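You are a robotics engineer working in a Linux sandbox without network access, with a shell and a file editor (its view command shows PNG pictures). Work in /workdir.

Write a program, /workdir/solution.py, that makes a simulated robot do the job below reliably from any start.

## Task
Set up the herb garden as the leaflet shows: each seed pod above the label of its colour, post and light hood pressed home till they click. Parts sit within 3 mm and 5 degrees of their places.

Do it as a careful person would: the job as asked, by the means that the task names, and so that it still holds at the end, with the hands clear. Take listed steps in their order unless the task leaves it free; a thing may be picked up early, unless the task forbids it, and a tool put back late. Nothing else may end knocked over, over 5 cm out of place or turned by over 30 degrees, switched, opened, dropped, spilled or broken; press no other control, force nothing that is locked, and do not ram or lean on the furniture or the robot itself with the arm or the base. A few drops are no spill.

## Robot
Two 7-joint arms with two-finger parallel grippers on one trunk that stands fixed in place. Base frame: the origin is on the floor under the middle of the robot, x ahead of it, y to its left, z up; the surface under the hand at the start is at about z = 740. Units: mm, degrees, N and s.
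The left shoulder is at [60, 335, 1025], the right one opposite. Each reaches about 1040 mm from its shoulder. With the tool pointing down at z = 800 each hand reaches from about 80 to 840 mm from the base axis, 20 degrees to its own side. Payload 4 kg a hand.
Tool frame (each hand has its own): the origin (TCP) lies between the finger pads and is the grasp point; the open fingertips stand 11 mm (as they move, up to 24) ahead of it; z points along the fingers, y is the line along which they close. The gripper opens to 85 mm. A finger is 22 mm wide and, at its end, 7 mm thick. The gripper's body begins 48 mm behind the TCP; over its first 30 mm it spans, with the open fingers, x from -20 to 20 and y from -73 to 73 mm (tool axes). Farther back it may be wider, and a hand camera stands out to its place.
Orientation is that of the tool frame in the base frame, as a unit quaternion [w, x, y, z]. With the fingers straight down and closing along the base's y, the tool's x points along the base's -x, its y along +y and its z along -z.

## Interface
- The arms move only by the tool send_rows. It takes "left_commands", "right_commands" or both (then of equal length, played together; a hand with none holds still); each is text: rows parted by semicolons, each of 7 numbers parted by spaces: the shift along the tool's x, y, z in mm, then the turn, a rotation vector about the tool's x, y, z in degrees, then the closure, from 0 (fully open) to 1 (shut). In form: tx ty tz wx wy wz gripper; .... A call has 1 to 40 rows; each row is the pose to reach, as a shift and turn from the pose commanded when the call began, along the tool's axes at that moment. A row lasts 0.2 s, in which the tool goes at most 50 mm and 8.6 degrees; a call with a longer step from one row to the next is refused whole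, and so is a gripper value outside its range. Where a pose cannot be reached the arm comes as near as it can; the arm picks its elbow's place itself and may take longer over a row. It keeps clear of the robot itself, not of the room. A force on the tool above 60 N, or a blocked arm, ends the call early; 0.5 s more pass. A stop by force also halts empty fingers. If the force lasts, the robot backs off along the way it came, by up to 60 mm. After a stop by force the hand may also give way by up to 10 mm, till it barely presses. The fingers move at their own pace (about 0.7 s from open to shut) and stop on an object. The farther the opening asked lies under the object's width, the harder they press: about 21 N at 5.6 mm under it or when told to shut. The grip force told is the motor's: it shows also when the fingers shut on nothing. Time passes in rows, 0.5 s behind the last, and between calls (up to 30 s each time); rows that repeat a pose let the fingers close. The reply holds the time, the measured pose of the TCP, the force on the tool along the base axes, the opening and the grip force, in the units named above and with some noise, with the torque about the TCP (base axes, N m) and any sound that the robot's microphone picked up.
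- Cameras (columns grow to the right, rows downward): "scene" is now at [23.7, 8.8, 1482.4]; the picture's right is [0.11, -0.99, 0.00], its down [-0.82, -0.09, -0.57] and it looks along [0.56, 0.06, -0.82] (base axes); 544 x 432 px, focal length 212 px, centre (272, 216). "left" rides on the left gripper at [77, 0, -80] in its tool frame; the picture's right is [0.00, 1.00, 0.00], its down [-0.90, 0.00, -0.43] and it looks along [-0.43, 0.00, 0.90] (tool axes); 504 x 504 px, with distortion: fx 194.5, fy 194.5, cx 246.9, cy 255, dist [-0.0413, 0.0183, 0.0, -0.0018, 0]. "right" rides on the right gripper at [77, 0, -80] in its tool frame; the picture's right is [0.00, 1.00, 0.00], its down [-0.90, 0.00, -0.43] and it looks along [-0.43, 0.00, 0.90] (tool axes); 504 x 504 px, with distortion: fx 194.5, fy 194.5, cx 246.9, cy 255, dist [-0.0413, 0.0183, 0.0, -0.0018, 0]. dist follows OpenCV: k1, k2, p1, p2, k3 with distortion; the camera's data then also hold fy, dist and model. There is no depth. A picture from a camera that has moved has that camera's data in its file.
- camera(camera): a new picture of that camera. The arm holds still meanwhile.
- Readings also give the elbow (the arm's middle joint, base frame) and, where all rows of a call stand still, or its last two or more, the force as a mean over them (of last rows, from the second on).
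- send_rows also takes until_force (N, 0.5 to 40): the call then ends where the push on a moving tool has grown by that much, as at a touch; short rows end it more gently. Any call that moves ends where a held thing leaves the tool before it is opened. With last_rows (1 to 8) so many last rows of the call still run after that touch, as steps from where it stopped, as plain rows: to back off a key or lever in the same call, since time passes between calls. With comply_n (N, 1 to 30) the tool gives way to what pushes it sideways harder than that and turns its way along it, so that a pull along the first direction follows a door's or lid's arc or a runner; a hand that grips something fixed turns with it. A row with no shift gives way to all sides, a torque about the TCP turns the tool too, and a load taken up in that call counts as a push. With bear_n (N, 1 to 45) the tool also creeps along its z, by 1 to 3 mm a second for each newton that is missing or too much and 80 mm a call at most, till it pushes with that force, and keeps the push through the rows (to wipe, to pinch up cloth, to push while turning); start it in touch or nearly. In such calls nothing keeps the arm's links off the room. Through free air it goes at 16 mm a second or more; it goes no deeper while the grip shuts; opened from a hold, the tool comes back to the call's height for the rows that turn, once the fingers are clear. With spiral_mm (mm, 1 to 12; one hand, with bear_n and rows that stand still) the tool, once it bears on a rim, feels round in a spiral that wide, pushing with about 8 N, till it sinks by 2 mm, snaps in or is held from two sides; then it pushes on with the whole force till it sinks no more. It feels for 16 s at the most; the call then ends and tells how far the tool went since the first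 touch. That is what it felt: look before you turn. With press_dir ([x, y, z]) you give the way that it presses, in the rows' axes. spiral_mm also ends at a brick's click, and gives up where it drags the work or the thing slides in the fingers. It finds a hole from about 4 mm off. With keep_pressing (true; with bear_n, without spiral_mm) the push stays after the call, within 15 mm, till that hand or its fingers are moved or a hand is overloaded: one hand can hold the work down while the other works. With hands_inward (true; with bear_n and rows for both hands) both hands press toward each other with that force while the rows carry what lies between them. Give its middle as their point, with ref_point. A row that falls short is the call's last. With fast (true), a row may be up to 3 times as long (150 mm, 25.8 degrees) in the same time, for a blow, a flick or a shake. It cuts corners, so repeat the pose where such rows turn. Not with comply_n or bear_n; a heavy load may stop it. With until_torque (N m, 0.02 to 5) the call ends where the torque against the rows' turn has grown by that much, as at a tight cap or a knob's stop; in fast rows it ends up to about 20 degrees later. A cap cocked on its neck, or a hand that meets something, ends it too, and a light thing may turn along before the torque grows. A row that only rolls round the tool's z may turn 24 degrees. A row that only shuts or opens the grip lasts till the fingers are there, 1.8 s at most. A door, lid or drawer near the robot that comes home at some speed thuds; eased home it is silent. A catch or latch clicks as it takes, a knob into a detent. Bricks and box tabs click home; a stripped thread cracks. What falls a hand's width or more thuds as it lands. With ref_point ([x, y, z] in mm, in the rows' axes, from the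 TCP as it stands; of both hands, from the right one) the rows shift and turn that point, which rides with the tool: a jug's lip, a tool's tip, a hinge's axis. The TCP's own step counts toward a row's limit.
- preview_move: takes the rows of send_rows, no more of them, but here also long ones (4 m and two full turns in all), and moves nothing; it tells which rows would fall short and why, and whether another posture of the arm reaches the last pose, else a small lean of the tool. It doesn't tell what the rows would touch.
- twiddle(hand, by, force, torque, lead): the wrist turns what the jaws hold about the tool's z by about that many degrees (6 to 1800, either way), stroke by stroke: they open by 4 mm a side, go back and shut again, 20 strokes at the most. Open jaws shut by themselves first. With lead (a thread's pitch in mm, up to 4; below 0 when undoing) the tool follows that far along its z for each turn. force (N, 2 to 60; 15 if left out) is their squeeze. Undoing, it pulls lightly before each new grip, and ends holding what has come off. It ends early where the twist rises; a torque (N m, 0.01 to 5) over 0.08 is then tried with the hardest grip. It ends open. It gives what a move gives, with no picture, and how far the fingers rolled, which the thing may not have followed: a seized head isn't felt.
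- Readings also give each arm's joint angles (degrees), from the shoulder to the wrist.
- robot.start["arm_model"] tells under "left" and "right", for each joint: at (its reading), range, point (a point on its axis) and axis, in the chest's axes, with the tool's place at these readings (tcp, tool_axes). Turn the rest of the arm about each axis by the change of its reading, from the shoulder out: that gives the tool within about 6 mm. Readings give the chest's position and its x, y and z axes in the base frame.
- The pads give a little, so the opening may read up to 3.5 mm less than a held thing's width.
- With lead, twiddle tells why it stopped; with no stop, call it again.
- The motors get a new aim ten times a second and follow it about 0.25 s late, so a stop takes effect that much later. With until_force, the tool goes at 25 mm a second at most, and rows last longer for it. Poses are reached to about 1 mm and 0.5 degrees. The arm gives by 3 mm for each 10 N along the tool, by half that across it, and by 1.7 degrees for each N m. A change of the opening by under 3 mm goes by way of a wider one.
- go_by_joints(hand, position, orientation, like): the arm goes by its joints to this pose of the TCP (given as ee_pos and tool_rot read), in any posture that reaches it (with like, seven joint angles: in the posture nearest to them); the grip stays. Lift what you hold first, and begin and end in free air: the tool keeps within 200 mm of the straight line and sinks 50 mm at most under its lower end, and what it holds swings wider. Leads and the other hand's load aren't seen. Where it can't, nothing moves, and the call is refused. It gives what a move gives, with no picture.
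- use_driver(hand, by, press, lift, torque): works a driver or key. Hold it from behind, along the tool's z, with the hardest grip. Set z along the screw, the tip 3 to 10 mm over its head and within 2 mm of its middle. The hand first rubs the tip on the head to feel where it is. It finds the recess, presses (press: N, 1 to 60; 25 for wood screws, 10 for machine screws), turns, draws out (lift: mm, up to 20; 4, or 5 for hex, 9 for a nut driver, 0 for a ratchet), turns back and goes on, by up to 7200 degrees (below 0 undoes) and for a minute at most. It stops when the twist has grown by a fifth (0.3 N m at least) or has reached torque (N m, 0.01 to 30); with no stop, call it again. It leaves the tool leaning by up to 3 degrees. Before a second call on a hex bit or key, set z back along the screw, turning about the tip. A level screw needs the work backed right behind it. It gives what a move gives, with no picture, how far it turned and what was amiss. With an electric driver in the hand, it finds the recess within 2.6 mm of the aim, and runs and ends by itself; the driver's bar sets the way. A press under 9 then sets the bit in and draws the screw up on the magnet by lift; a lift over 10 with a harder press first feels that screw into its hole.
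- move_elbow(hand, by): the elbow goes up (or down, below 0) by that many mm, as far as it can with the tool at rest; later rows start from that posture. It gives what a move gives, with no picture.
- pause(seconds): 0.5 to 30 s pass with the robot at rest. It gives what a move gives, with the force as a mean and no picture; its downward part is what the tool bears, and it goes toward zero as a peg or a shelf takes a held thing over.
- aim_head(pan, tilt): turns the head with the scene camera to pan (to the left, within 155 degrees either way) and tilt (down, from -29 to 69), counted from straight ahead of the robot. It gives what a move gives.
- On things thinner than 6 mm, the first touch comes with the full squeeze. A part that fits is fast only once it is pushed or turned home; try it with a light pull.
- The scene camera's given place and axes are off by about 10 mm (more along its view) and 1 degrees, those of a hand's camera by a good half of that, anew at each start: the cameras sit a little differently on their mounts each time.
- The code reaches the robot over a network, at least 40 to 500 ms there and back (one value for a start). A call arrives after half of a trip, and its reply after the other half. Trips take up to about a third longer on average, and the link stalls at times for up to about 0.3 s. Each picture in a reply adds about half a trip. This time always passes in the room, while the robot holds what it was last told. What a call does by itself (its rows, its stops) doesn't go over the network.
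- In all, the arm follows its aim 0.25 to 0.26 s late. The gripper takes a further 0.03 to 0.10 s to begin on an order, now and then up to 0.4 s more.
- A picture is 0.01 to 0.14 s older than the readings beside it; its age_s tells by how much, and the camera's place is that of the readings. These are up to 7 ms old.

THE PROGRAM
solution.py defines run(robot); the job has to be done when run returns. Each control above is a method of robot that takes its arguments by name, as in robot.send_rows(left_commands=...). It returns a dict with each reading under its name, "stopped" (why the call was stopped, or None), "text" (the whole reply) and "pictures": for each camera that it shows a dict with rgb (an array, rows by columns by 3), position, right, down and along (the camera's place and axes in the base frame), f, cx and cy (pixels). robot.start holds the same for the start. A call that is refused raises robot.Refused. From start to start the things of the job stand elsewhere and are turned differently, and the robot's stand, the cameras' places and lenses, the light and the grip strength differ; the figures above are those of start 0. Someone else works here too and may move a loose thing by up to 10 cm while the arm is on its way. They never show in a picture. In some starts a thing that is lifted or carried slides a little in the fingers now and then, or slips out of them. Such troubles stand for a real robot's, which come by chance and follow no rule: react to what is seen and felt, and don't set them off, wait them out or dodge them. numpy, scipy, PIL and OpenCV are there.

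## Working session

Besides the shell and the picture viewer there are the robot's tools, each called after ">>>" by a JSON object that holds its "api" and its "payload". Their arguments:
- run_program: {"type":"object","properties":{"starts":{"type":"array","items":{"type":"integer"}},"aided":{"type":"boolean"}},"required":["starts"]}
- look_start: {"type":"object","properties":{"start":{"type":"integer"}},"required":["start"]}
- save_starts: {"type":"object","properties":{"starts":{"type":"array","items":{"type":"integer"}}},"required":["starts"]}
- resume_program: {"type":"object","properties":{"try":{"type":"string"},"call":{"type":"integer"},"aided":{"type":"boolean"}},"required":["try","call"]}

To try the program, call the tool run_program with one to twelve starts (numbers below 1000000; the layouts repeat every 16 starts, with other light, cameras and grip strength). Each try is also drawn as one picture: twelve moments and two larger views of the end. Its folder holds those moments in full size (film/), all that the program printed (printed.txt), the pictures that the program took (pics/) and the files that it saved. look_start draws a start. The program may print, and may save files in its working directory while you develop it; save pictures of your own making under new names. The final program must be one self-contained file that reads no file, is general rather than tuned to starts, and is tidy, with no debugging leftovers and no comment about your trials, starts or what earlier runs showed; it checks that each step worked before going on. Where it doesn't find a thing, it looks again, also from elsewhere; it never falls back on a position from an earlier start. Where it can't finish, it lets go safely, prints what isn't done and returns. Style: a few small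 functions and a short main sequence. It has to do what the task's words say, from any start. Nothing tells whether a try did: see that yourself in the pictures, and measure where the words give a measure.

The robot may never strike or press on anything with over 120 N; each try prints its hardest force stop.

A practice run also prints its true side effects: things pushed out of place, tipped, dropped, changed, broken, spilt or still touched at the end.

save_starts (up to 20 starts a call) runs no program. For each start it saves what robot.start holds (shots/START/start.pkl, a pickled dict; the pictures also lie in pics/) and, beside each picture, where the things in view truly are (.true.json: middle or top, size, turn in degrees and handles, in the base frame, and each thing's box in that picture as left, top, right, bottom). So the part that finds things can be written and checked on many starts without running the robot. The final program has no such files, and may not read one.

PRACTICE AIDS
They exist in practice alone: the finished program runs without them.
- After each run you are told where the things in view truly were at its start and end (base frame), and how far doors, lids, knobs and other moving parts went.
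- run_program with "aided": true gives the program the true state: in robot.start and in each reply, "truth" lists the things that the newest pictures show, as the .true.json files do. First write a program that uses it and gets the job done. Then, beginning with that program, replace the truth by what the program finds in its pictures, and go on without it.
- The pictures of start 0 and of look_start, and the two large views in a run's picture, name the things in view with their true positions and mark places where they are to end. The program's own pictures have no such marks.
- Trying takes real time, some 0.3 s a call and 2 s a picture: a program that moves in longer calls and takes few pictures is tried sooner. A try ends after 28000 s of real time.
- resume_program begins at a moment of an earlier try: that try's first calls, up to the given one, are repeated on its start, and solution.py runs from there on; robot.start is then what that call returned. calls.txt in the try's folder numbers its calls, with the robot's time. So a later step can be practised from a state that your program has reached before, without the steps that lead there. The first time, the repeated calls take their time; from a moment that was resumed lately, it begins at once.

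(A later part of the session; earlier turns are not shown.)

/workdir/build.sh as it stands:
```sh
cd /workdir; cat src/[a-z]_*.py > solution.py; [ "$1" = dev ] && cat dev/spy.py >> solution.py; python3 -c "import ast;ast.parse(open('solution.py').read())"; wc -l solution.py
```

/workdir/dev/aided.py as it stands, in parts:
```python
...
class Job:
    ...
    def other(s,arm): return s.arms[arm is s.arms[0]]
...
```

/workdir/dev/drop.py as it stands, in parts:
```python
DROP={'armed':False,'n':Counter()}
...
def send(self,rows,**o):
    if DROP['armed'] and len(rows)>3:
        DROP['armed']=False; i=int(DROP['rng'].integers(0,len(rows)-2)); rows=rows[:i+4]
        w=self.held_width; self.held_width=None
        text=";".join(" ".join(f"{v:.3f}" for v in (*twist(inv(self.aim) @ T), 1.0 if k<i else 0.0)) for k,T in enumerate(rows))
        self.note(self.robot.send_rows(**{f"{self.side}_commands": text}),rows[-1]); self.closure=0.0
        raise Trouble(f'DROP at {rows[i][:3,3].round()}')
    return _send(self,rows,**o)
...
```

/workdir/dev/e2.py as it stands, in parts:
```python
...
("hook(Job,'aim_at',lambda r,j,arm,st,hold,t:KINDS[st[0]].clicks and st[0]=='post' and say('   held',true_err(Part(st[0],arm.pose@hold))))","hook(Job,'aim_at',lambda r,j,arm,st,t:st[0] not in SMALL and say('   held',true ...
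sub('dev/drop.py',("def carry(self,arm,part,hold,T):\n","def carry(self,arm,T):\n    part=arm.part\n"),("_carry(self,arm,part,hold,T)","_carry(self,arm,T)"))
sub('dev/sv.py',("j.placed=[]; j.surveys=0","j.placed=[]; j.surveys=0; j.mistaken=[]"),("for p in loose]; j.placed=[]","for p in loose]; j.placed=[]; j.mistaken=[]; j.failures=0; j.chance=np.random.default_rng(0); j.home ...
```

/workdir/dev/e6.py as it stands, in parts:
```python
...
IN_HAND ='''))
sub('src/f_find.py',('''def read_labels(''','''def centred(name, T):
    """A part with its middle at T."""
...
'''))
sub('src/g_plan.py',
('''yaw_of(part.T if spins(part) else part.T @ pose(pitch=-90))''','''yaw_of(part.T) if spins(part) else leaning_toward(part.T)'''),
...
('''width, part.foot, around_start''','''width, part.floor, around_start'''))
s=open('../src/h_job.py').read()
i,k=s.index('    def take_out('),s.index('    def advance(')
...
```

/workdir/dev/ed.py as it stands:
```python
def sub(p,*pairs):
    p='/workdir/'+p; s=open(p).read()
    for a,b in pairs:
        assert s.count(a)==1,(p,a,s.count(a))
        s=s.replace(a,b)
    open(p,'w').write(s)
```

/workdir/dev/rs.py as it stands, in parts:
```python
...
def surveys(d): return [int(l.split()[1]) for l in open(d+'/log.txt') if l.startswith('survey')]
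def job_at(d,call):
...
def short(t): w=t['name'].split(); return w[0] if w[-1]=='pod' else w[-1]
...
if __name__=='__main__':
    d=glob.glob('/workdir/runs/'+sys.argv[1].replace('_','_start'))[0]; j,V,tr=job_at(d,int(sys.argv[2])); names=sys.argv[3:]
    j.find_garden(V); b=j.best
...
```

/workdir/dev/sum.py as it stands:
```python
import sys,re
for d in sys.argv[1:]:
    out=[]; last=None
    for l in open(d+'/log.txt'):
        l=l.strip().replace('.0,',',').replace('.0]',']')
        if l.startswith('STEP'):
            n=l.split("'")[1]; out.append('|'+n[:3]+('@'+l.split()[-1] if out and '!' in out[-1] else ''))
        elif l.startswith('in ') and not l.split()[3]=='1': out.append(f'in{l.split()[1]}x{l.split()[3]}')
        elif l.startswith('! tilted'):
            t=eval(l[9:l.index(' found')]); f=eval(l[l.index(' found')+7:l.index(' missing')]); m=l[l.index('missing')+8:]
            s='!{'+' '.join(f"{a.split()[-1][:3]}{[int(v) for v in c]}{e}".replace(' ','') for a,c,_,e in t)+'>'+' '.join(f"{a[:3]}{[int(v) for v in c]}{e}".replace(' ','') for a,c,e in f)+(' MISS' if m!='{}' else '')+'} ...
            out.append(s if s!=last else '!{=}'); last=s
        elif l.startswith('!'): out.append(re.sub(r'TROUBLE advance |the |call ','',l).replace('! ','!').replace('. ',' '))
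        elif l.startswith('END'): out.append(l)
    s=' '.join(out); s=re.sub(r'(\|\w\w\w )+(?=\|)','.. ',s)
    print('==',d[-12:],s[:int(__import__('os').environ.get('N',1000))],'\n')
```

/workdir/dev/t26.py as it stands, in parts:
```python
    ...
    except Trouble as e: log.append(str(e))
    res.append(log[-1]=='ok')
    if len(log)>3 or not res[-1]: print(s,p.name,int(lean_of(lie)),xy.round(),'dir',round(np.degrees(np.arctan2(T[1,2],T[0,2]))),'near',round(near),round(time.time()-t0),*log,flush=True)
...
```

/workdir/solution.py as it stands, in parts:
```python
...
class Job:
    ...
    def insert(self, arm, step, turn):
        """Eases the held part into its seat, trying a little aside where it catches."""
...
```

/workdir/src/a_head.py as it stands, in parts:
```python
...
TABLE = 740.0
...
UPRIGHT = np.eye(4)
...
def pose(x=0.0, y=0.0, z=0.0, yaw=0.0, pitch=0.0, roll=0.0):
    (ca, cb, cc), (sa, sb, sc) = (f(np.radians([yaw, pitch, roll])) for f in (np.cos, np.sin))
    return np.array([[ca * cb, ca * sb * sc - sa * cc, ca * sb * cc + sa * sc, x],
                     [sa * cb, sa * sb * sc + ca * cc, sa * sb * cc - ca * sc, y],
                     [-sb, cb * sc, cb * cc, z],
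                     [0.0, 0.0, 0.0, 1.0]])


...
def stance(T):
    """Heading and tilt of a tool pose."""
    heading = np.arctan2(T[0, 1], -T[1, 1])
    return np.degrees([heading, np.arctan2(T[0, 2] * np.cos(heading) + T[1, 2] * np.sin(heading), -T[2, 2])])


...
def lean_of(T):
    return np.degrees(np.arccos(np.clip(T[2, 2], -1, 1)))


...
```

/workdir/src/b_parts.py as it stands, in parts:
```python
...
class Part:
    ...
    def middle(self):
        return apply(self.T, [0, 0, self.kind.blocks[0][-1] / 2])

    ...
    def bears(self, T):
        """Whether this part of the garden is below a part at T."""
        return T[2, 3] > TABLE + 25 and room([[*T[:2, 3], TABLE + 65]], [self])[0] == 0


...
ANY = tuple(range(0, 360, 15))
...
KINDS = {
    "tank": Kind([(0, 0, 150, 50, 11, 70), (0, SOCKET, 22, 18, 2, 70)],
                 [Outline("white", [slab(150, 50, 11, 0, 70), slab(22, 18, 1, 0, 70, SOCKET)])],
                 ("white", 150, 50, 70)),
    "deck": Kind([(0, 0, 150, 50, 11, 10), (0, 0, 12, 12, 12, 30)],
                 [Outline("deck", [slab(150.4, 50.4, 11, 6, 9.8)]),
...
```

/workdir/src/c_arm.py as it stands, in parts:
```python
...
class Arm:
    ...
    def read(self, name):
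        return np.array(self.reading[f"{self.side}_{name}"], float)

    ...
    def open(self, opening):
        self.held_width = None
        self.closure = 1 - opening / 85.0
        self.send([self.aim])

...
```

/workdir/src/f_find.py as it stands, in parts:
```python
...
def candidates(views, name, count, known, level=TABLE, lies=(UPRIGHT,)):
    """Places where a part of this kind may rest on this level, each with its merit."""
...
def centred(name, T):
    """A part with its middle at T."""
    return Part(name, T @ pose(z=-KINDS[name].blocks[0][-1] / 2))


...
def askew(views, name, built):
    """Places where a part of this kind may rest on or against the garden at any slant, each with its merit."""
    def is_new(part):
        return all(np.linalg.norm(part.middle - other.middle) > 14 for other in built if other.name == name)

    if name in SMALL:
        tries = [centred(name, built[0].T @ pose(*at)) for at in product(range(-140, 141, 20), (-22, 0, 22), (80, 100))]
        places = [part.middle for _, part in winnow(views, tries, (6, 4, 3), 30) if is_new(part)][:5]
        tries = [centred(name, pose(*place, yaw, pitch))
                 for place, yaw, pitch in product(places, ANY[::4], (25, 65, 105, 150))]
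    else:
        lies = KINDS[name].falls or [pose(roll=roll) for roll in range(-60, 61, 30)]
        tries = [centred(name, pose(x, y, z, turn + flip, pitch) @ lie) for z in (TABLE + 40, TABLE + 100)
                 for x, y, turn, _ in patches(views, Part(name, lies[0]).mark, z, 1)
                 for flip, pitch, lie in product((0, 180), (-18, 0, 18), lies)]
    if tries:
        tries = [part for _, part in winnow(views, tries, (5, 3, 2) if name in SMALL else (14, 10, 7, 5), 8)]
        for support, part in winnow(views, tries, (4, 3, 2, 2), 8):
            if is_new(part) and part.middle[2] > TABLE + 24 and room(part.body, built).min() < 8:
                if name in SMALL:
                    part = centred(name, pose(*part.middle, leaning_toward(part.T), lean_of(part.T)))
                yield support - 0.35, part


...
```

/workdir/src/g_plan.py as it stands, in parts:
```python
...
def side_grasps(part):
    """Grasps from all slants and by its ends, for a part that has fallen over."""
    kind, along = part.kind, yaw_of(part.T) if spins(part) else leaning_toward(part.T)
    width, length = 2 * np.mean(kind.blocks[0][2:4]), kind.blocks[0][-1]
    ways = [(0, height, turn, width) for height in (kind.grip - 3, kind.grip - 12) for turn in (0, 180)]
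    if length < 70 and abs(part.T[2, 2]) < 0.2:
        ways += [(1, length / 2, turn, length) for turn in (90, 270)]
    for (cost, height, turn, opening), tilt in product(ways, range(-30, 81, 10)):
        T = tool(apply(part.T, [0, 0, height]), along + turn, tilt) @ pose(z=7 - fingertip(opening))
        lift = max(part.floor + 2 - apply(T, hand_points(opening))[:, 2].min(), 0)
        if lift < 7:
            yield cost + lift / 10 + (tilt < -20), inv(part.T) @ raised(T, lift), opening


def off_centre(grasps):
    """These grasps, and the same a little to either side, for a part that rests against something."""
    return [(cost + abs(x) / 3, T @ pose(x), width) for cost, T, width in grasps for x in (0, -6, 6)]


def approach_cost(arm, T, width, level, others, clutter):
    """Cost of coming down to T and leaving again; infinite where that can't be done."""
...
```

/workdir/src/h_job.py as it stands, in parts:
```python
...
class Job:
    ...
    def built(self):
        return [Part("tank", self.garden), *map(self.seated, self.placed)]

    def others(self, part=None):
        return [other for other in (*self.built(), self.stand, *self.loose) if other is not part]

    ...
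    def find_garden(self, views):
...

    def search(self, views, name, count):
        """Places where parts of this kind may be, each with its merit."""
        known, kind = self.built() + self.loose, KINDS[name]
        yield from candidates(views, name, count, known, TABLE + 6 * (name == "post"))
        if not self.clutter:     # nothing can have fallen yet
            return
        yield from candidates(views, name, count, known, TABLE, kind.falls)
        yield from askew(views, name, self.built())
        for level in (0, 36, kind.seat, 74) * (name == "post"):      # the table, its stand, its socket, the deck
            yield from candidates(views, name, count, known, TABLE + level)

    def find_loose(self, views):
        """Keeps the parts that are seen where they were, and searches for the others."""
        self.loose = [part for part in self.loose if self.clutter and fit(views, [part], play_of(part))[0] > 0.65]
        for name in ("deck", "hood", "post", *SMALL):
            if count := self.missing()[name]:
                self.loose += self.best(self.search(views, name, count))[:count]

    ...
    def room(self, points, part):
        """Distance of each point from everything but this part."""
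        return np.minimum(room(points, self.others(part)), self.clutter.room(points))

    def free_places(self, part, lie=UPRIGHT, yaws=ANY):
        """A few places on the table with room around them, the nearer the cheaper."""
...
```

```bash
cd /workdir/dev; python3 - <<'E'
from ed import sub
sub('src/f_find.py',('> 14 for other in built','> 27 for other in built'),('yield support - 0.35, part','yield 1.5 * (support - 0.49), part'))
E
cat > t43.py <<'E'
from rs import *
_w=winnow
def winnow(*a):
    r=_w(*a); print('  ',len(a[1]),[(round(s,2).item(),p.middle.round().astype(int).tolist(),round(lean_of(p.T))) for s,p in r[:6]]); return r
import common; common.winnow=winnow
for run,call,name in (('018_77',183,'pot'),('018_77',249,'blue'),('021_114',107,'pot')):
    d=glob.glob('/workdir/runs/'+run.replace('_','_start'))[0]; call=max(s for s in surveys(d) if s<=call); j,V,tr=job_at(d,call); j.find_garden(V)
    print(run,call,[(t['centre'],t['tilt']) for t in tr if short(t)==name],len(j.placed)); print([(round(m,2),p.middle,round(lean_of(p.T))) for m,p in askew(V,name,j.built())][:3])
E
python3 t43.py
```

```text
018_77 183 [([535.0, 106.0, 806.0], 0), ([490.0, 56.0, 834.0], 0), ([532.0, 40.0, 806.0], 0), ([530.0, -54.0, 806.0], 0)] 4
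   90 [(0.49, [537, 106, 811], 15), (0.38, [534, 40, 822], 10), (0.36, [536, 102, 819], 6), (0.36, [533, -51, 819], 8), (0.31, [533, 50, 818], 24), (0.31, [536, 111, 831], 6)]
   120 [(0.6, [533, -51, 828], 162), (0.58, [533, -51, 828], 164), (0.44, [532, -48, 831], 156), (0.39, [534, -49, 826], 25), (0.38, [535, -48, 831], 68), (0.37, [533, -46, 836], 164)]
   8 [(0.67, [532, -53, 826], 174), (0.65, [532, -53, 826], 173), (0.6, [532, -51, 827], 163), (0.44, [532, -46, 833], 152), (0.42, [534, -52, 823], 24), (0.37, [536, 33, 833], 144)]
[(np.float64(-0.07), array([532.2, -45.9, 833.1]), 152), (np.float64(-0.18), array([535.9,  32.6, 832.9]), 144), (np.float64(-0.22), array([536.5,  32.7, 832.5]), 142)]
018_77 249 [([533.0, 43.0, 814.0], 0)] 6
   90 [(0.44, [531, 38, 824], 15), (0.35, [535, 37, 828], 15), (0.26, [532, 52, 821], 19), (0.26, [539, 17, 842], 8), (0.21, [530, -44, 836], 18), (0.18, [529, -107, 833], 7)]
   120 [(0.56, [536, 49, 815], 19), (0.5, [534, 37, 817], 24), (0.5, [531, 39, 825], 16), (0.47, [531, 50, 821], 29), (0.47, [532, 38, 825], 17), (0.46, [529, 41, 825], 17)]
   8 [(0.61, [536, 49, 816], 21), (0.53, [533, 36, 817], 27), (0.5, [531, 39, 825], 16), (0.5, [531, 39, 825], 16), (0.47, [531, 51, 819], 33), (0.46, [530, 40, 825], 16)]
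[(np.float64(0.18), array([536.5,  48.8, 815.6]), 21), (np.float64(0.07), array([532.9,  36.5, 817.5]), 27), (np.float64(0.01), array([531.1,  39. , 825.1]), 16)]
021_114 107 [([353.0, -15.0, 806.0], 0), ([777.0, 295.0, 759.0], 0), ([292.0, 7.0, 806.0], 0), ([454.0, -18.0, 834.0], 0)] 3
   90 [(0.56, [292, 8, 805], 3), (0.53, [353, -16, 807], 12), (0.34, [296, 6, 829], 4), (0.33, [504, -69, 830], 11), (0.33, [504, -70, 828], 16), (0.31, [456, -29, 823], 6)]
   120 [(0.42, [501, -68, 830], 6), (0.41, [503, -69, 829], 6), (0.41, [501, -68, 830], 5), (0.41, [456, -26, 829], 33), (0.4, [501, -70, 829], 14), (0.38, [502, -67, 830], 6)]
   8 [(0.5, [455, -22, 831], 20), (0.47, [455, -23, 830], 26), (0.42, [502, -69, 830], 7), (0.42, [501, -68, 830], 5), (0.41, [502, -68, 830], 4), (0.41, [501, -68, 830], 5)]
[(np.float64(0.02), array([455. , -21.8, 830.9]), 20), (np.float64(-0.03), array([454.8, -23.2, 830.2]), 26), (np.float64(-0.1), array([501.7, -68.9, 829.7]), 7)]
```

```bash
cd /workdir/dev; cat > e8.py <<'E'
from ed import sub
s=open('../src/h_job.py').read()
i,k=s.index('    def search('),s.index('    def find_loose(')
s=s[:i]+'''    def search(self, views, name, count):
        """Places where parts of this kind may be, each with its merit."""
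        kind, built = KINDS[name], self.built()
        known = built + self.loose
        yield from candidates(views, name, count, known, TABLE + 6 * (name == "post"))
        if not self.clutter:     # nothing can have fallen yet
            return
        yield from candidates(views, name, count, known, TABLE, kind.falls)
        yield from askew(views, name, built)
        for level in (TABLE, TABLE + 36) * (name == "post"):         # beside its stand or on it
            yield from candidates(views, name, count, known, level)
        for level, lies in ((kind.seat, [UPRIGHT]), (74 if self.placed else 70, [UPRIGHT, *kind.falls])):
            for merit, part in candidates(views, name, count, known, TABLE + level, lies):
                if any(other.bears(part.T) for other in built):
                    yield merit * (0.65 if name == "dome" else 1), part

'''+s[k:]
open('../src/h_job.py','w').write(s)
sub('src/f_find.py',
('''        tries = [centred(name, built[0].T @ pose(*at)) for at in product(range(-140, 141, 20), (-22, 0, 22), (80, 100))]
        places = [part.middle for _, part in winnow(views, tries, (6, 4, 3), 30) if is_new(part)][:5]
        tries = [centred(name, pose(*place, yaw, pitch))
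                 for place, yaw, pitch in product(places, ANY[::4], (25, 65, 105, 150))]
''','''        tries = [centred(name, built[0].T @ pose(*at))
                 for at in product(range(-144, 145, 18), range(-36, 37, 18), (82, 100))]
        places = []
        for _, part in winnow(views, tries, (7, 4, 3), 40):
            if is_new(part) and all(np.linalg.norm(part.middle - place) > 6 for place in places):
                places.append(part.middle)
        tries = [centred(name, pose(*place, yaw, pitch))
                 for place, yaw, pitch in product(places[:7], ANY[::4], (20, 60, 105, 150))]
'''))
E
python3 e8.py; python3 t43.py | cut -c1-250; (timeout 500 python3 t33.py 0 '021_start11[245]' 018_start7[79] 020_start104 > o0.txt 2>&1 &  timeout 500 python3 t33.py 1 '021_start11[245]' 018_start7[79] 020_start104 > o1.txt 2>&1; wait); cut -c1-200 o0.txt o1.txt
```

```text
018_77 183 [([535.0, 106.0, 806.0], 0), ([490.0, 56.0, 834.0], 0), ([532.0, 40.0, 806.0], 0), ([530.0, -54.0, 806.0], 0)] 4
   170 [(0.87, [492, 56, 834], 1), (0.58, [492, 55, 832], 2), (0.43, [537, 104, 814], 2), (0.41, [536, 41, 821], 8), (0.35, [533, -55, 818], 18), (0.34, [532, -50, 816], 4)]
   168 [(0.87, [491, 56, 834], 1), (0.87, [492, 56, 834], 1), (0.85, [492, 56, 834], 1), (0.85, [492, 56, 834], 1), (0.84, [492, 56, 834], 1), (0.84, [492, 57, 834], 2)]
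   8 [(0.86, [492, 56, 834], 1), (0.86, [492, 56, 834], 0), (0.86, [491, 56, 834], 1), (0.86, [492, 56, 834], 1), (0.86, [492, 56, 834], 1), (0.86, [492, 56, 834], 0)]
[(np.float64(0.56), array([491.6,  56.2, 833.8]), 1), (np.float64(0.56), array([491.6,  56.2, 833.9]), 0), (np.float64(0.55), array([491.5,  56.1, 833.9]), 1)]
018_77 249 [([533.0, 43.0, 814.0], 0)] 6
   170 [(0.52, [536, 43, 815], 9), (0.39, [536, 46, 827], 17), (0.35, [532, 36, 823], 13), (0.34, [536, 35, 831], 7), (0.25, [529, -115, 842], 9), (0.23, [530, -58, 827], 12)]
   168 [(0.56, [539, 43, 816], 17), (0.55, [537, 39, 845], 160), (0.55, [535, 39, 816], 18), (0.52, [533, 36, 818], 28), (0.51, [533, 40, 816], 14), (0.5, [538, 45, 816], 15)]
   8 [(0.61, [535, 40, 846], 166), (0.58, [539, 43, 816], 18), (0.55, [539, 43, 816], 19), (0.55, [535, 38, 817], 20), (0.54, [533, 36, 817], 27), (0.53, [539, 44, 817], 19)]
[(np.float64(0.19), array([535.3,  39.6, 846.1]), 166), (np.float64(0.13), array([538.9,  43.3, 816.3]), 18), (np.float64(0.09), array([539.2,  43.3, 816.3]), 19)]
021_114 107 [([353.0, -15.0, 806.0], 0), ([777.0, 295.0, 759.0], 0), ([292.0, 7.0, 806.0], 0), ([454.0, -18.0, 834.0], 0)] 3
   170 [(0.87, [455, -17, 834], 2), (0.66, [455, -15, 832], 9), (0.42, [501, -68, 830], 5), (0.42, [501, -69, 830], 7), (0.34, [456, -28, 825], 20), (0.33, [355, -18, 811], 31)]
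   168 [(0.88, [455, -17, 834], 2), (0.88, [455, -18, 834], 2), (0.88, [455, -18, 834], 1), (0.87, [455, -17, 834], 0), (0.87, [455, -17, 834], 1), (0.87, [455, -17, 834], 1)]
   8 [(0.9, [455, -17, 834], 0), (0.9, [455, -17, 834], 0), (0.9, [455, -17, 834], 1), (0.88, [455, -17, 834], 0), (0.88, [455, -17, 834], 0), (0.88, [455, -17, 834], 0)]
[(np.float64(0.62), array([454.6, -17.4, 834.2]), 0), (np.float64(0.62), array([454.6, -17.4, 834.2]), 0), (np.float64(0.61), array([454.6, -17.5, 834.2]), 1)]
018_start77 249 24s MISS blue [533.0, 43.0, 814.0] tilt 0; FALSE blue [535.  40. 846.] 166 m0.19
018_start77 317 66s dome 15/161 0.25/0.67
018_start77 415 31s dome 15/17 0.29/0.66
018_start77 473 30s dome 90/90 0.65/0.72
018_start79 125 46s pot 44/42 0.62/0.90
018_start79 153 19s pot 44/42 0.54/0.86
018_start79 279 20s pot 42/41 0.58/0.82 0.19/0.30@[ 374. -147.  834.]83
018_start79 353 24s pot 39/28 0.50/0.79 0.22/0.35@[ 376. -153.  834.]83
21_start112 268 28s dome 39/38 0.55/0.83 0.22/0.34@[ 755. -481.  763.]116
21_start112 328 33s MISS dome [177.0, -275.0, 749.0] tilt 48
21_start112 358 28s MISS dome [177.0, -274.0, 749.0] tilt 48; MISS dome [177.0, -275.0, 749.0] tilt 48; FALSE dome [568. -95. 829.] 13 m0.23
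21_start112 390 33s MISS dome [177.0, -274.0, 749.0] tilt 48; FALSE dome [ 755. -482.  763.] 116 m0.23
21_start112 486 29s MISS dome [177.0, -273.0, 749.0] tilt 49; MISS dome [177.0, -272.0, 749.0] tilt 48; FALSE dome [ 756. -479.  763.] 116 m0.22
```

```bash
cd /workdir/dev; (timeout 570 python3 t26.py 5 30 > o0.txt 2>&1 & timeout 570 python3 t26.py 6 24 post > o1.txt 2>&1; wait); cut -c1-250 o0.txt o1.txt
```

```text
1 pot 83 [495. 112.] dir -7 near 3 22 blu l0.2 [-16.  -0.][-15.   0.] the pot can't be gripped where it is
0.9666666666666667
12 post 90 [ 812. -106.] dir -54 near 24 5 the post can't be gripped where it is
41 post 90 [ 591. -200.] dir 62 near 8 5 the post can't be gripped where it is
15 post 90 [ 614. -174.] dir -159 near 27 7 the post can't be gripped where it is
12 post 90 [ 712. -211.] dir 153 near 7 4 the post can't be gripped where it is
43 post 90 [ 735. -281.] dir -157 near 8 4 the post can't be gripped where it is
8 post 90 [ 637. -295.] dir -68 near 7 6 the post can't be gripped where it is
0.75
```

```bash
cd /workdir/dev; python3 - <<'E'
from ed import sub
sub('src/g_plan.py',('''    ways = [(0, height, turn, width) for height in (kind.grip - 3, kind.grip - 12) for turn in (0, 180)]
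''','''    heights = (kind.grip - 3, kind.grip - 12) if length < 70 else (145, 115, 85, 55)
    ways = [(0, height, turn, width) for height in heights for turn in (0, 180)]
'''))
E
cat > t44.py <<'E'
src=open('t26.py').read().replace("    res.append(","""    if log[-1]!='ok':
        O=j.others(p); G=off_centre(side_grasps(p)); A=[(round(float(approach_cost(a,p.T@g,w,TABLE,O,j.clutter)),1),a.side[0],stance(p.T@g).round().tolist(),round(g[2,3])) for c,g,w in G for a in j.arms]
        print('   picks',sum(a[0]<99 for a in A),sorted(A)[:3],'room',j.room(p.body,p).min().round(),'st',len(j.free_places(p)),'ly',len(j.free_places(p,lie,(-110,-80,80,110))))
    res.append(""")
exec(src)
E
(timeout 570 python3 t44.py 7 24 post > o0.txt 2>&1 & timeout 570 python3 t44.py 6 24 post > o1.txt 2>&1; wait); cut -c1-250 o0.txt o1.txt
```

```text
   picks 0 [(inf, 'l', [-179.0, -30.0], 59), (inf, 'l', [-179.0, -30.0], 64), (inf, 'l', [-179.0, -30.0], 69)] room 27.0 st 144 ly 14
1 post 90 [526. -69.] dir -179 near 27 12 the post can't be gripped where it is
0.9583333333333334
   picks 0 [(inf, 'l', [-54.0, -30.0], 59), (inf, 'l', [-54.0, -30.0], 64), (inf, 'l', [-54.0, -30.0], 69)] room 3.0 st 144 ly 15
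12 post 90 [ 812. -106.] dir -54 near 24 11 the post can't be gripped where it is
   picks 0 [(inf, 'l', [-118.0, -30.0], 41), (inf, 'l', [-118.0, -30.0], 46), (inf, 'l', [-118.0, -30.0], 51)] room 8.0 st 144 ly 11
41 post 90 [ 591. -200.] dir 62 near 8 9 the post can't be gripped where it is
   picks 0 [(inf, 'l', [-159.0, -30.0], 59), (inf, 'l', [-159.0, -30.0], 64), (inf, 'l', [-159.0, -30.0], 69)] room 27.0 st 144 ly 13
15 post 90 [ 614. -174.] dir -159 near 27 14 the post can't be gripped where it is
0.875
```

```bash
cd /workdir; python3 - <<'E'
import sys; sys.path.insert(0,'dev')
from ed import sub
sub('dev/drop.py',("i=int(DROP['rng'].integers(0,len(rows)-2))","i=int(DROP['rng'].integers(len(rows)//3,len(rows)-2))"))
E
sh build.sh dev; cat dev/drop.py >> solution.py; echo "PLAN=lambda n:(1,{'deck':.7,'post':.6,'hood':.6}.get(n,.15))" >> solution.py
```

```text
1348 solution.py
```

>>> {"api": "run_program", "payload": {"starts": [116,117,118,119,120,121,122,123], "aided": true}}

```text
start 116: the program ran to its end; ended at 625 s after 301 calls; force stops 0; side effects: none; picture: runs/023_start116/film.png
truly, at the start (base frame, mm): herb garden tank middle [430.0, 30.0, 775.0], turned -68.0 degrees; planting deck middle [718.0, 0.0, 755.0], turned -89.0 degrees; net pot middle [639.0, 251.0, 759.0], turned 27.0 degrees; green seed pod middle [723.0, 258.0, 763.0], turned -142.0 degrees; sprouting dome middle [483.0, -332.0, 758.0], turned 31.0 degrees; net pot middle [841.0, 288.0, 759.0], turned 71.0 degrees; blue seed pod middle [704.0, 311.0, 763.0], turned 53.0 degrees; sprouting dome middle [557.0, -212.0, 758.0], turned -86.0 degrees; net pot middle [520.0, 273.0, 759.0], turned 43.0 degrees; red seed pod middle [618.0, 9.0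, 763.0], turned 45.0 degrees; sprouting dome middle [454.0, -206.0, 758.0], turned 143.0 degrees; net pot middle [425.0, 240.0, 759.0], turned 53.0 degrees; yellow seed pod middle [766.0, 348.0, 763.0], turned 71.0 degrees; sprouting dome middle [709.0, -307.0, 758.0], turned -166.0 degrees; lamp post middle [683.0, -221.0, 831.0], turned -113.0 degrees; grow light hood middle [572.0, 466.0, 752.0], turned -32.0 degrees
truly, at the end (base frame, mm): herb garden tank middle [431.0, 31.0, 775.0], turned -68.0 degrees; planting deck middle [415.0, 24.0, 819.0], turned -68.0 degrees; net pot middle [433.0, -21.0, 806.0], turned 22.0 degrees; green seed pod middle [374.0, 127.0, 814.0], turned -167.0 degrees; sprouting dome middle [432.0, -20.0, 836.0], turned 66.0 degrees; net pot middle [457.0, -80.0, 806.0], turned 29.0 degrees; blue seed pod middle [398.0, 67.0, 814.0], turned 32.0 degrees; sprouting dome middle [397.0, 67.0, 836.0], turned -50.0 degrees; net pot middle [398.0, 67.0, 806.0], turned 38.0 degrees; red seed pod middle [433.0, -21.0, 814.0], turned 40.0 degrees; sprouting dome middle [373.0, 127.0, 836.0], turned 167.0 degrees; net pot middle [373.0, 127.0, 806.0], turned 32.0 degrees; yellow seed pod middle [457.0, -80.0, 814.0], turned 34.0 degrees; sprouting dome middle [456.0, -80.0, 836.0], turned -160.0 degrees; grow light hood middle [443.0, 35.0, 936.0], turned -68.0 degrees; pan support middle [568.0, -485.0, 765.0], turned 80.0 degrees

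start 117: the program ran to its end; ended at 301 s after 134 calls; force stops 0; side effects: none; picture: runs/023_start117/film.png
truly, at the start (base frame, mm): herb garden tank middle [573.0, -5.0, 775.0], turned -89.0 degrees; planting deck middle [723.0, 0.0, 755.0], turned -90.0 degrees; net pot middle [444.0, 106.0, 759.0], turned 19.0 degrees; green seed pod middle [543.0, 222.0, 763.0], turned 124.0 degrees; sprouting dome middle [408.0, -158.0, 758.0], turned -111.0 degrees; net pot middle [365.0, 208.0, 759.0], turned -3.0 degrees; blue seed pod middle [657.0, 213.0, 763.0], turned -52.0 degrees; sprouting dome middle [798.0, -353.0, 758.0], turned -33.0 degrees; net pot middle [418.0, 35.0, 759.0], turned 61.0 degrees; red seed pod middle [841.0, 251.0, 763.0], turned 109.0 degrees; sprouting dome middle [396.0, -33.0, 758.0], turned -13.0 degrees; net pot middle [719.0, 287.0, 759.0], turned -94.0 degrees; yellow seed pod middle [740.0, 193.0, 763.0], turned 174.0 degrees; sprouting dome middle [467.0, -253.0, 758.0], turned 50.0 degrees; lamp post middle [693.0, -227.0, 831.0], turned -109.0 degrees; grow light hood middle [682.0, 479.0, 752.0], turned 29.0 degrees
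truly, at the end (base frame, mm): herb garden tank middle [573.0, -5.0, 775.0], turned -89.0 degrees; planting deck middle [607.0, -3.0, 825.0], turned -89.0 degrees; net pot middle [444.0, 106.0, 759.0], turned 19.0 degrees; green seed pod middle [543.0, 222.0, 763.0], turned 124.0 degrees; sprouting dome middle [408.0, -158.0, 758.0], turned -111.0 degrees; net pot middle [365.0, 208.0, 759.0], turned -3.0 degrees; blue seed pod middle [657.0, 213.0, 763.0], turned -52.0 degrees; sprouting dome middle [798.0, -353.0, 758.0], turned -33.0 degrees; net pot middle [418.0, 35.0, 759.0], turned 61.0 degrees; red seed pod middle [841.0, 251.0, 763.0], turned 109.0 degrees; sprouting dome middle [396.0, -33.0, 758.0], turned -13.0 degrees; net pot middle [719.0, 287.0, 759.0], turned -94.0 degrees; yellow seed pod middle [740.0, 193.0, 763.0], turned 174.0 degrees; sprouting dome middle [467.0, -253.0, 758.0], turned 50.0 degrees; lamp post middle [693.0, -227.0, 831.0], turned -109.0 degrees; grow light hood middle [682.0, 479.0, 752.0], turned 29.0 degrees
Not done: deck, pot, pot, pot, pot, green, blue, red, yellow, dome, dome, dome, dome, post, hood
Because the deck can't be gripped where it is

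start 118: the program ran to its end; ended at 453 s after 218 calls; force stops 0; side effects: stove support0 was pushed out of place; stove dish0 was pushed out of place; picture: runs/023_start118/film.png
truly, at the start (base frame, mm): herb garden tank middle [568.0, -21.0, 775.0], turned -91.0 degrees; planting deck middle [735.0, 79.0, 755.0], turned -90.0 degrees; net pot middle [807.0, 295.0, 759.0], turned -162.0 degrees; green seed pod middle [552.0, 270.0, 763.0], turned 138.0 degrees; net pot middle [452.0, 149.0, 759.0], turned -82.0 degrees; blue seed pod middle [551.0, 191.0, 763.0], turned 5.0 degrees; sprouting dome middle [451.0, -197.0, 758.0], turned -177.0 degrees; net pot middle [441.0, 43.0, 759.0], turned -149.0 degrees; red seed pod middle [650.0, 224.0, 763.0], turned 16.0 degrees; sprouting dome middle [393.0, -331.0, 758.0], turned 31.0 degrees; net pot middle [611.0, 353.0, 759.0], turned 64.0 degrees; yellow seed pod middle [681.0, 306.0, 763.0], turned 83.0 degrees; sprouting dome middle [429.0, -110.0, 758.0], turned 128.0 degrees; lamp post middle [654.0, -233.0, 831.0], turned -74.0 degrees; grow light hood middle [603.0, 471.0, 752.0], turned 9.0 degrees; post block middle [654.0, -233.0, 758.0], turned -74.0 degrees
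truly, at the end (base frame, mm): herb garden tank middle [825.0, -423.0, 775.0], turned -83.0 degrees; planting deck middle [805.0, -417.0, 793.0], turned -83.0 degrees; net pot middle [807.0, 295.0, 759.0], turned -162.0 degrees; green seed pod middle [552.0, 270.0, 763.0], turned 138.0 degrees; net pot middle [452.0, 149.0, 759.0], turned -82.0 degrees; blue seed pod middle [537.0, 198.0, 764.0], turned 37.0 degrees; net pot middle [336.0, -314.0, 759.0], turned 167.0 degrees; red seed pod middle [563.0, 196.0, 763.0], turned 178.0 degrees; sprouting dome middle [450.0, -481.0, 758.0], turned -47.0 degrees; net pot middle [611.0, 353.0, 759.0], turned 64.0 degrees; yellow seed pod middle [681.0, 306.0, 763.0], turned 83.0 degrees; sprouting dome middle [487.0, -506.0, 758.0], turned 129.0 degrees; lamp post middle [874.0, -302.0, 831.0], turned 12.0 degrees; grow light hood middle [603.0, 471.0, 752.0], turned 9.0 degrees; large burner crown middle [533.0, -615.0, 750.0], turned -55.0 degrees
Not done: deck, pot, pot, pot, pot, green, blue, red, yellow, dome, dome, dome, dome, post, hood
Because the tank is not to be seen

start 119: the program ran to its end; ended at 1484 s after 739 calls; force stops 0; side effects: none; picture: runs/023_start119/film.png
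truly, at the start (base frame, mm): herb garden tank middle [566.0, -50.0, 775.0], turned -90.0 degrees; planting deck middle [710.0, -41.0, 755.0], turned -89.0 degrees; net pot middle [449.0, 131.0, 759.0], turned 169.0 degrees; green seed pod middle [667.0, 168.0, 763.0], turned -52.0 degrees; sprouting dome middle [440.0, -179.0, 758.0], turned -130.0 degrees; net pot middle [742.0, 223.0, 759.0], turned -104.0 degrees; blue seed pod middle [665.0, 281.0, 763.0], turned 116.0 degrees; sprouting dome middle [416.0, -43.0, 758.0], turned -171.0 degrees; net pot middle [388.0, 26.0, 759.0], turned 77.0 degrees; red seed pod middle [759.0, 295.0, 763.0], turned -178.0 degrees; sprouting dome middle [649.0, -341.0, 758.0], turned -145.0 degrees; net pot middle [413.0, 226.0, 759.0], turned -125.0 degrees; yellow seed pod middle [565.0, 282.0, 763.0], turned -27.0 degrees; sprouting dome middle [421.0, -308.0, 758.0], turned 2.0 degrees; lamp post middle [779.0, -306.0, 831.0], turned -77.0 degrees; grow light hood middle [637.0, 400.0, 752.0], turned -8.0 degrees
truly, at the end (base frame, mm): herb garden tank middle [567.0, -50.0, 775.0], turned -90.0 degrees; planting deck middle [549.0, -50.0, 819.0], turned -90.0 degrees; net pot middle [548.0, -3.0, 806.0], turned 155.0 degrees; green seed pod middle [549.0, 62.0, 814.0], turned -67.0 degrees; sprouting dome middle [549.0, -3.0, 836.0], turned -178.0 degrees; net pot middle [548.0, -162.0, 806.0], turned 178.0 degrees; blue seed pod middle [548.0, -3.0, 814.0], turned 88.0 degrees; sprouting dome middle [549.0, 61.0, 836.0], turned 172.0 degrees; net pot middle [549.0, 62.0, 806.0], turned 90.0 degrees; red seed pod middle [546.0, -98.0, 814.0], turned 173.0 degrees; sprouting dome middle [546.0, -97.0, 836.0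], turned -118.0 degrees; net pot middle [547.0, -97.0, 806.0], turned -119.0 degrees; yellow seed pod middle [548.0, -162.0, 814.0], turned -55.0 degrees; sprouting dome middle [548.0, -163.0, 836.0], turned 121.0 degrees; grow light hood middle [567.0, -50.0, 906.0], turned -90.0 degrees; pan support middle [568.0, -535.0, 765.0], turned 80.0 degrees
Not done: hood
Because the tries for this step are used up

start 120: the program ran to its end; ended at 367 s after 165 calls; force stops 0; side effects: none; picture: runs/023_start120/film.png
truly, at the start (base frame, mm): herb garden tank middle [512.0, 18.0, 775.0], turned 172.0 degrees; planting deck middle [768.0, -24.0, 755.0], turned -86.0 degrees; net pot middle [531.0, 260.0, 759.0], turned 173.0 degrees; green seed pod middle [725.0, 307.0, 763.0], turned 18.0 degrees; sprouting dome middle [549.0, -363.0, 758.0], turned 135.0 degrees; net pot middle [579.0, 195.0, 759.0], turned 153.0 degrees; blue seed pod middle [796.0, 165.0, 763.0], turned -81.0 degrees; sprouting dome middle [810.0, -273.0, 758.0], turned 2.0 degrees; net pot middle [660.0, 193.0, 759.0], turned -173.0 degrees; red seed pod middle [781.0, 312.0, 763.0], turned -47.0 degrees; sprouting dome middle [508.0, -137.0, 758.0], turned -168.0 degrees; net pot middle [662.0, 325.0, 759.0], turned 83.0 degrees; yellow seed pod middle [424.0, 258.0, 763.0], turned 123.0 degrees; sprouting dome middle [591.0, -180.0, 758.0], turned 48.0 degrees; lamp post middle [684.0, -262.0, 831.0], turned -65.0 degrees; grow light hood middle [685.0, 476.0, 752.0], turned 167.0 degrees
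truly, at the end (base frame, mm): herb garden tank middle [512.0, 18.0, 775.0], turned 172.0 degrees; planting deck middle [731.0, 0.0, 785.0], turned -68.0 degrees; net pot middle [531.0, 260.0, 759.0], turned 173.0 degrees; green seed pod middle [725.0, 307.0, 763.0], turned 18.0 degrees; sprouting dome middle [549.0, -363.0, 758.0], turned 135.0 degrees; net pot middle [579.0, 195.0, 759.0], turned 153.0 degrees; blue seed pod middle [796.0, 165.0, 763.0], turned -81.0 degrees; sprouting dome middle [810.0, -273.0, 758.0], turned 2.0 degrees; net pot middle [660.0, 193.0, 759.0], turned -173.0 degrees; red seed pod middle [781.0, 312.0, 763.0], turned -47.0 degrees; sprouting dome middle [508.0, -137.0, 758.0], turned -168.0 degrees; net pot middle [662.0, 325.0, 759.0], turned 83.0 degrees; yellow seed pod middle [424.0, 258.0, 763.0], turned 123.0 degrees; sprouting dome middle [591.0, -180.0, 758.0], turned 48.0 degrees; lamp post middle [684.0, -262.0, 831.0], turned -65.0 degrees; grow light hood middle [685.0, 476.0, 752.0], turned 167.0 degrees
Not done: deck, pot, pot, pot, pot, green, blue, red, yellow, dome, dome, dome, dome, post, hood
Because the deck can't be gripped where it is

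start 121: the program ran to its end; ended at 1478 s after 624 calls; force stops 0; side effects: none; picture: runs/023_start121/film.png
truly, at the start (base frame, mm): herb garden tank middle [566.0, 0.0, 775.0], turned -90.0 degrees; planting deck middle [717.0, 26.0, 755.0], turned 87.0 degrees; net pot middle [741.0, 285.0, 759.0], turned 115.0 degrees; green seed pod middle [544.0, 239.0, 763.0], turned -69.0 degrees; sprouting dome middle [713.0, -203.0, 758.0], turned 148.0 degrees; net pot middle [668.0, 301.0, 759.0], turned -115.0 degrees; blue seed pod middle [802.0, 241.0, 763.0], turned 41.0 degrees; sprouting dome middle [497.0, -260.0, 758.0], turned -29.0 degrees; net pot middle [426.0, 204.0, 759.0], turned 100.0 degrees; red seed pod middle [400.0, 273.0, 763.0], turned -79.0 degrees; sprouting dome middle [359.0, -17.0, 758.0], turned 128.0 degrees; net pot middle [386.0, 368.0, 759.0], turned 16.0 degrees; yellow seed pod middle [659.0, 230.0, 763.0], turned -163.0 degrees; sprouting dome middle [686.0, -317.0, 758.0], turned -143.0 degrees; lamp post middle [579.0, -313.0, 831.0], turned -89.0 degrees; grow light hood middle [643.0, 446.0, 752.0], turned -20.0 degrees
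truly, at the end (base frame, mm): herb garden tank middle [566.0, 0.0, 775.0], turned -90.0 degrees; planting deck middle [549.0, 0.0, 819.0], turned 90.0 degrees; net pot middle [549.0, -47.0, 806.0], turned 102.0 degrees; green seed pod middle [549.0, 112.0, 814.0], turned -88.0 degrees; net pot middle [549.0, 46.0, 806.0], turned -112.0 degrees; blue seed pod middle [548.0, 46.0, 814.0], turned -4.0 degrees; sprouting dome middle [548.0, 46.0, 836.0], turned 20.0 degrees; net pot middle [548.0, 112.0, 806.0], turned 98.0 degrees; red seed pod middle [549.0, -47.0, 814.0], turned -95.0 degrees; sprouting dome middle [549.0, 112.0, 836.0], turned 125.0 degrees; net pot middle [549.0, -112.0, 806.0], turned 90.0 degrees; yellow seed pod middle [549.0, -112.0, 814.0], turned 152.0 degrees; sprouting dome middle [548.0, -47.0, 836.0], turned -111.0 degrees; lamp post middle [579.0, -313.0, 831.0], turned -89.0 degrees; grow light hood middle [643.0, 446.0, 752.0], turned -20.0 degrees; pan support middle [568.0, -485.0, 765.0], turned 80.0 degrees
Not done: dome, post, hood
Because the tries for this step are used up

start 122: the program ran to its end; ended at 1741 s after 798 calls; force stops 0; side effects: none; picture: runs/023_start122/film.png
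truly, at the start (base frame, mm): herb garden tank middle [486.0, 14.0, 775.0], turned -132.0 degrees; planting deck middle [711.0, 10.0, 755.0], turned -91.0 degrees; net pot middle [508.0, 252.0, 759.0], turned 101.0 degrees; green seed pod middle [649.0, 211.0, 763.0], turned 26.0 degrees; sprouting dome middle [718.0, -304.0, 758.0], turned 60.0 degrees; net pot middle [359.0, 276.0, 759.0], turned -38.0 degrees; blue seed pod middle [386.0, 212.0, 763.0], turned 44.0 degrees; sprouting dome middle [564.0, -249.0, 758.0], turned -71.0 degrees; net pot middle [725.0, 224.0, 759.0], turned -176.0 degrees; red seed pod middle [665.0, 279.0, 763.0], turned -164.0 degrees; sprouting dome middle [452.0, -227.0, 758.0], turned 126.0 degrees; net pot middle [572.0, 210.0, 759.0], turned 168.0 degrees; yellow seed pod middle [805.0, 359.0, 763.0], turned -174.0 degrees; sprouting dome middle [569.0, -365.0, 758.0], turned 14.0 degrees; lamp post middle [686.0, -215.0, 831.0], turned -66.0 degrees; grow light hood middle [571.0, 452.0, 752.0], turned 48.0 degrees
truly, at the end (base frame, mm): herb garden tank middle [486.0, 87.0, 775.0], turned -125.0 degrees; planting deck middle [472.0, 97.0, 819.0], turned -125.0 degrees; net pot middle [498.0, 136.0, 806.0], turned 126.0 degrees; green seed pod middle [537.0, 189.0, 814.0], turned 57.0 degrees; sprouting dome middle [498.0, 136.0, 836.0], turned 53.0 degrees; net pot middle [446.0, 58.0, 806.0], turned -34.0 degrees; blue seed pod middle [498.0, 136.0, 814.0], turned 83.0 degrees; sprouting dome middle [536.0, 189.0, 836.0], turned -73.0 degrees; net pot middle [407.0, 6.0, 806.0], turned 165.0 degrees; red seed pod middle [446.0, 58.0, 814.0], turned -150.0 degrees; sprouting dome middle [407.0, 6.0, 836.0], turned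 -112.0 degrees; net pot middle [537.0, 189.0, 806.0], turned -160.0 degrees; yellow seed pod middle [407.0, 7.0, 814.0], turned 105.0 degrees; sprouting dome middle [446.0, 59.0, 836.0], turned 16.0 degrees; lamp post middle [527.0, 58.0, 855.0], turned -125.0 degrees; grow light hood middle [264.0, 203.0, 752.0], turned -116.0 degrees
Not done: hood
Because the tries for this step are used up

start 123: the program ran to its end; ended at 807 s after 367 calls; force stops 0; side effects: none; picture: runs/023_start123/film.png
truly, at the start (base frame, mm): herb garden tank middle [625.0, 34.0, 775.0], turned -89.0 degrees; planting deck middle [765.0, 26.0, 755.0], turned -89.0 degrees; net pot middle [446.0, 174.0, 759.0], turned -94.0 degrees; green seed pod middle [869.0, 387.0, 763.0], turned 136.0 degrees; sprouting dome middle [688.0, -218.0, 758.0], turned 102.0 degrees; net pot middle [617.0, 339.0, 759.0], turned -66.0 degrees; blue seed pod middle [771.0, 351.0, 763.0], turned -90.0 degrees; sprouting dome middle [480.0, -120.0, 758.0], turned -41.0 degrees; net pot middle [769.0, 291.0, 759.0], turned 87.0 degrees; red seed pod middle [397.0, 396.0, 763.0], turned 34.0 degrees; sprouting dome middle [465.0, 1.0, 758.0], turned 134.0 degrees; net pot middle [461.0, 80.0, 759.0], turned 109.0 degrees; yellow seed pod middle [504.0, 305.0, 763.0], turned -106.0 degrees; sprouting dome middle [392.0, -259.0, 758.0], turned 102.0 degrees; lamp post middle [770.0, -245.0, 831.0], turned -69.0 degrees; grow light hood middle [558.0, 543.0, 752.0], turned -14.0 degrees
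truly, at the end (base frame, mm): herb garden tank middle [625.0, 37.0, 775.0], turned -89.0 degrees; planting deck middle [607.0, 37.0, 819.0], turned 91.0 degrees; net pot middle [606.0, 84.0, 806.0], turned -106.0 degrees; green seed pod middle [605.0, 150.0, 814.0], turned 88.0 degrees; sprouting dome middle [608.0, -10.0, 836.0], turned 141.0 degrees; net pot middle [609.0, -74.0, 806.0], turned -98.0 degrees; blue seed pod middle [605.0, 84.0, 814.0], turned -134.0 degrees; sprouting dome middle [606.0, 84.0, 836.0], turned -68.0 degrees; net pot middle [608.0, -10.0, 806.0], turned 43.0 degrees; red seed pod middle [608.0, -10.0, 814.0], turned 64.0 degrees; sprouting dome middle [605.0, 149.0, 836.0], turned 120.0 degrees; net pot middle [605.0, 150.0, 806.0], turned 121.0 degrees; yellow seed pod middle [609.0, -75.0, 814.0], turned -105.0 degrees; sprouting dome middle [609.0, -75.0, 836.0], turned 130.0 degrees; lamp post middle [675.0, 37.0, 855.0], turned -89.0 degrees; grow light hood middle [637.0, 37.0, 936.0], turned -89.0 degrees
```

```bash
cd /workdir; N=1300 python3 dev/sum.py runs/023_*
```

```text
== 023_start116 |dec !DROP at [412  17 882.] 33 !{>dec[415,22,809]0} |pot@56 |pot in4.0x2 .. |hoo in0.1x6 END 301 624.7 cpu 53 

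== 023_start117 |dec !DROP at [584  -4 869.] 33 !{dec[607,-3,825]9>dec[606,-2,816]9} |dec@53 !aside deck 9 None 53 !deck can't be gripped where it is 53 !{dec[607,-3,825]9>dec[607,-2,816]9} |dec@73 !aside deck 9 None 73 !deck can't be gripped where it is 73 !{=} |dec@93 !aside deck 9 None 93 !deck can't be gripped where it is 93 !{=} |dec@113 !aside deck 9 None 113 !deck can't be gripped where it is 113 !{dec[607,-3,825]9>dec[606,-2,816]9} |dec@133 !aside deck 9 None 133 !deck can't be gripped where it is 133 END 134 301.0 cpu 58 

== 023_start118 |dec !DROP at [548 -17 882.] 32 !{dec[547,-14,804]25>dec[551,-14,796]28} |dec@58 !aside deck 28 0 58 |dec@72 !garden is not where it was 76 !tank is not to be seen 97 !tank is not to be seen 117 !tank is not to be seen 137 !tank is not to be seen 157 !tank is not to be seen 177 !tank is not to be seen 197 !tank is not to be seen 217 END 218 453.4 cpu 50 

== 023_start119 |dec !DROP at [669 -43 869.] 36 !{>} |dec@61 .. |dom !DROP at [ 540 -112  906.] 253 !{dom[539,-353,761]90>dom[540,-351,761]89} |dom@278 |dom !aside dome 89 0 295 |dom@310 !dome is not in its place 328 !{>dom[549,-162,835]1} |pos@352 !DROP at [ 627 -102  995.] 360 !{pos[659,-100,790]60>} |pos@385 !aside post 0 None 385 !post can't be gripped where it is 385 !{pos[659,-100,790]60>pos[659,-99,790]59} |pos@410 !aside post 59 0 410 !arm found no way there 423 !{=} |pos@456 !aside post 59 0 456 !arm found no way there 469 !{=} |pos@502 !aside post 59 0 502 !arm found no way there 515 !{pos[659,-99,790]60>pos[659,-99,790]59} |pos@548 !aside post 59 0 548 |pos@561 |hoo !DROP at [ 616  -50 1001.] 587 !{hoo[567,-50,906]52> MISS} |hoo@613 !hood is not to be seen 613 !{=} |hoo@638 !hood is not to be seen 638 !{=} |hoo@663 !hood is not to be seen 663 !{=} |hoo@688 !hood is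 not to be seen 688 !{=} |hoo@713 !hood is not to be seen 713 !{=} END 739 1483.5 cpu 222 

== 023_start120 |dec !DROP at [701 -11 869.] 33 !{dec[731,0,785]52>dec[724,-5,776]48} |dec@59 !aside deck 48 None 59 !deck can't be gripped where it is 59 !{dec[731,0,785]52>dec[723,-3,777]49} |dec@85 !aside deck 49 None 85 !deck can't be gripped where it is 85 !{=} |dec@110 !aside deck 49 None 110 !deck can't be gripped where it is 110 !{dec[731,0,785]52> MISS} |dec@136 !deck is not to be seen 136 !{dec[731,0,785]52>dec[722,-3,778]49} |dec@163 !aside deck 49 None 163 !deck can't be gripped where it is 163 END 165 366.7 cpu 87 

== 023_start121 |dec !DROP at [577   1 869.] 33 !{>dec[593,13,812]1} |dec@53 !aside deck 1 0 53 |dec@66 |pot !DROP at [549 111 893.] 96 !{>pot[548,110,807]4} |pot@120 |pot in6.0x2 |pot !pot is not where it was 159 !{>} |pot@186 !it slipped out of fingers 196 !{pot[416,-21,759]83>pot[416,-22,760]82} |pot@223 !aside pot 82 83 223 |pot@237 !aside pot 83 0 237 |pot@252 .. |yel !DROP at [610  87 887.] 325 !{>} |yel@352 !aside yellow 0 0 352 |yel@366 .. |dom !DROP at [ 659 -126  836.] 408 !{dom[627,-83,758]180>dom[625,-84,758]179} |dom@433 .. |dom !aside dome 179 None 466 !dome can't be gripped where it is 466 !{dom[627,-83,758]180>dom[625,-85,758]179} |dom@492 !aside dome 179 None 492 !dome can't be gripped where it is 492 !{dom[627,-83,758]180>dom[625,-84,758]179} |dom@518 !aside dome 179 None 518 !dome can't be gripped where it is 518 !{dom[627,-83,758]180>dom[626,-84,758]179} |dom@544 !aside dome 179 None 544 !dome can't be gripped where it is 544 !{dom[627,-83,758]180>dom[625,-85,758]179} |dom@570 !aside dome 179 None 570 !dome can't be gripped where it is 570 !{dom[627,-83,758]180>dom[625,-84,758]179} |dom@595 !aside dome 179 None 595 !dome can't be gripped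 where it is 595 !{dom[627,-83,758]180>dom[626,-84,758]179} END 624 1477.5 cpu 272 

== 023_start122 |dec !DROP at [468  26 882.] 33 !{>dec[474,25,809]0} |pot@56 .. |blu !DROP at [510  65 917.] 145 !{>blu[1118,-21,753]89} |red@169 .. |dom !DROP at [518  -5 886.] 211 !{dom[520,-12,832]11> MISS} |dom@254 !garden is not where it was 265 !{>dom[507,25,834]1} |dom@296 !fingers did not get round dome 301 !{> MISS} |dom@345 |dom !garden is not where it was 372 !{dom[554,8,758]180>dom[555,7,758]179} |dom@403 |dom !DROP at [ 496 -118  796.] 430 !{=} |dom@455 |dom !aside dome 179 90 472 |dom@489 !aside dome 90 0 489 |dom@505 !DROP at [479  -4 896.] 515 !{dom[563,-54,758]180>dom[564,-55,758]179} |dom@540 !aside dome 179 90 540 |dom@555 !aside dome 90 0 555 |dom@570 |pos !DROP at [ 636 -130  926.] 595 !{>} |pos@621 |hoo !DROP at [532 153 987.] 646 !{hoo[264,203,752]180> MISS} |hoo@672 !hood is not to be seen 672 !{=} |hoo@697 !hood is not to be seen 697 !{=} |hoo@722 !hood is not to be seen 722 !{=} |hoo@747 !hood is not to be seen 747 !{=} |hoo@772 !hood is not to be seen 772 !{=} END 798 1741.0 cpu 297 

== 023_start123 |dec !DROP at [602  34 882.] 32 !{dec[604,34,822]4>dec[605,34,813]4} |dec@58 !aside deck 4 0 58 |dec@72 .. |hoo !DROP at [610 351 878.] 313 !{>} |hoo@339 in-0.1x4 END 367 807.2 cpu 65 
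```

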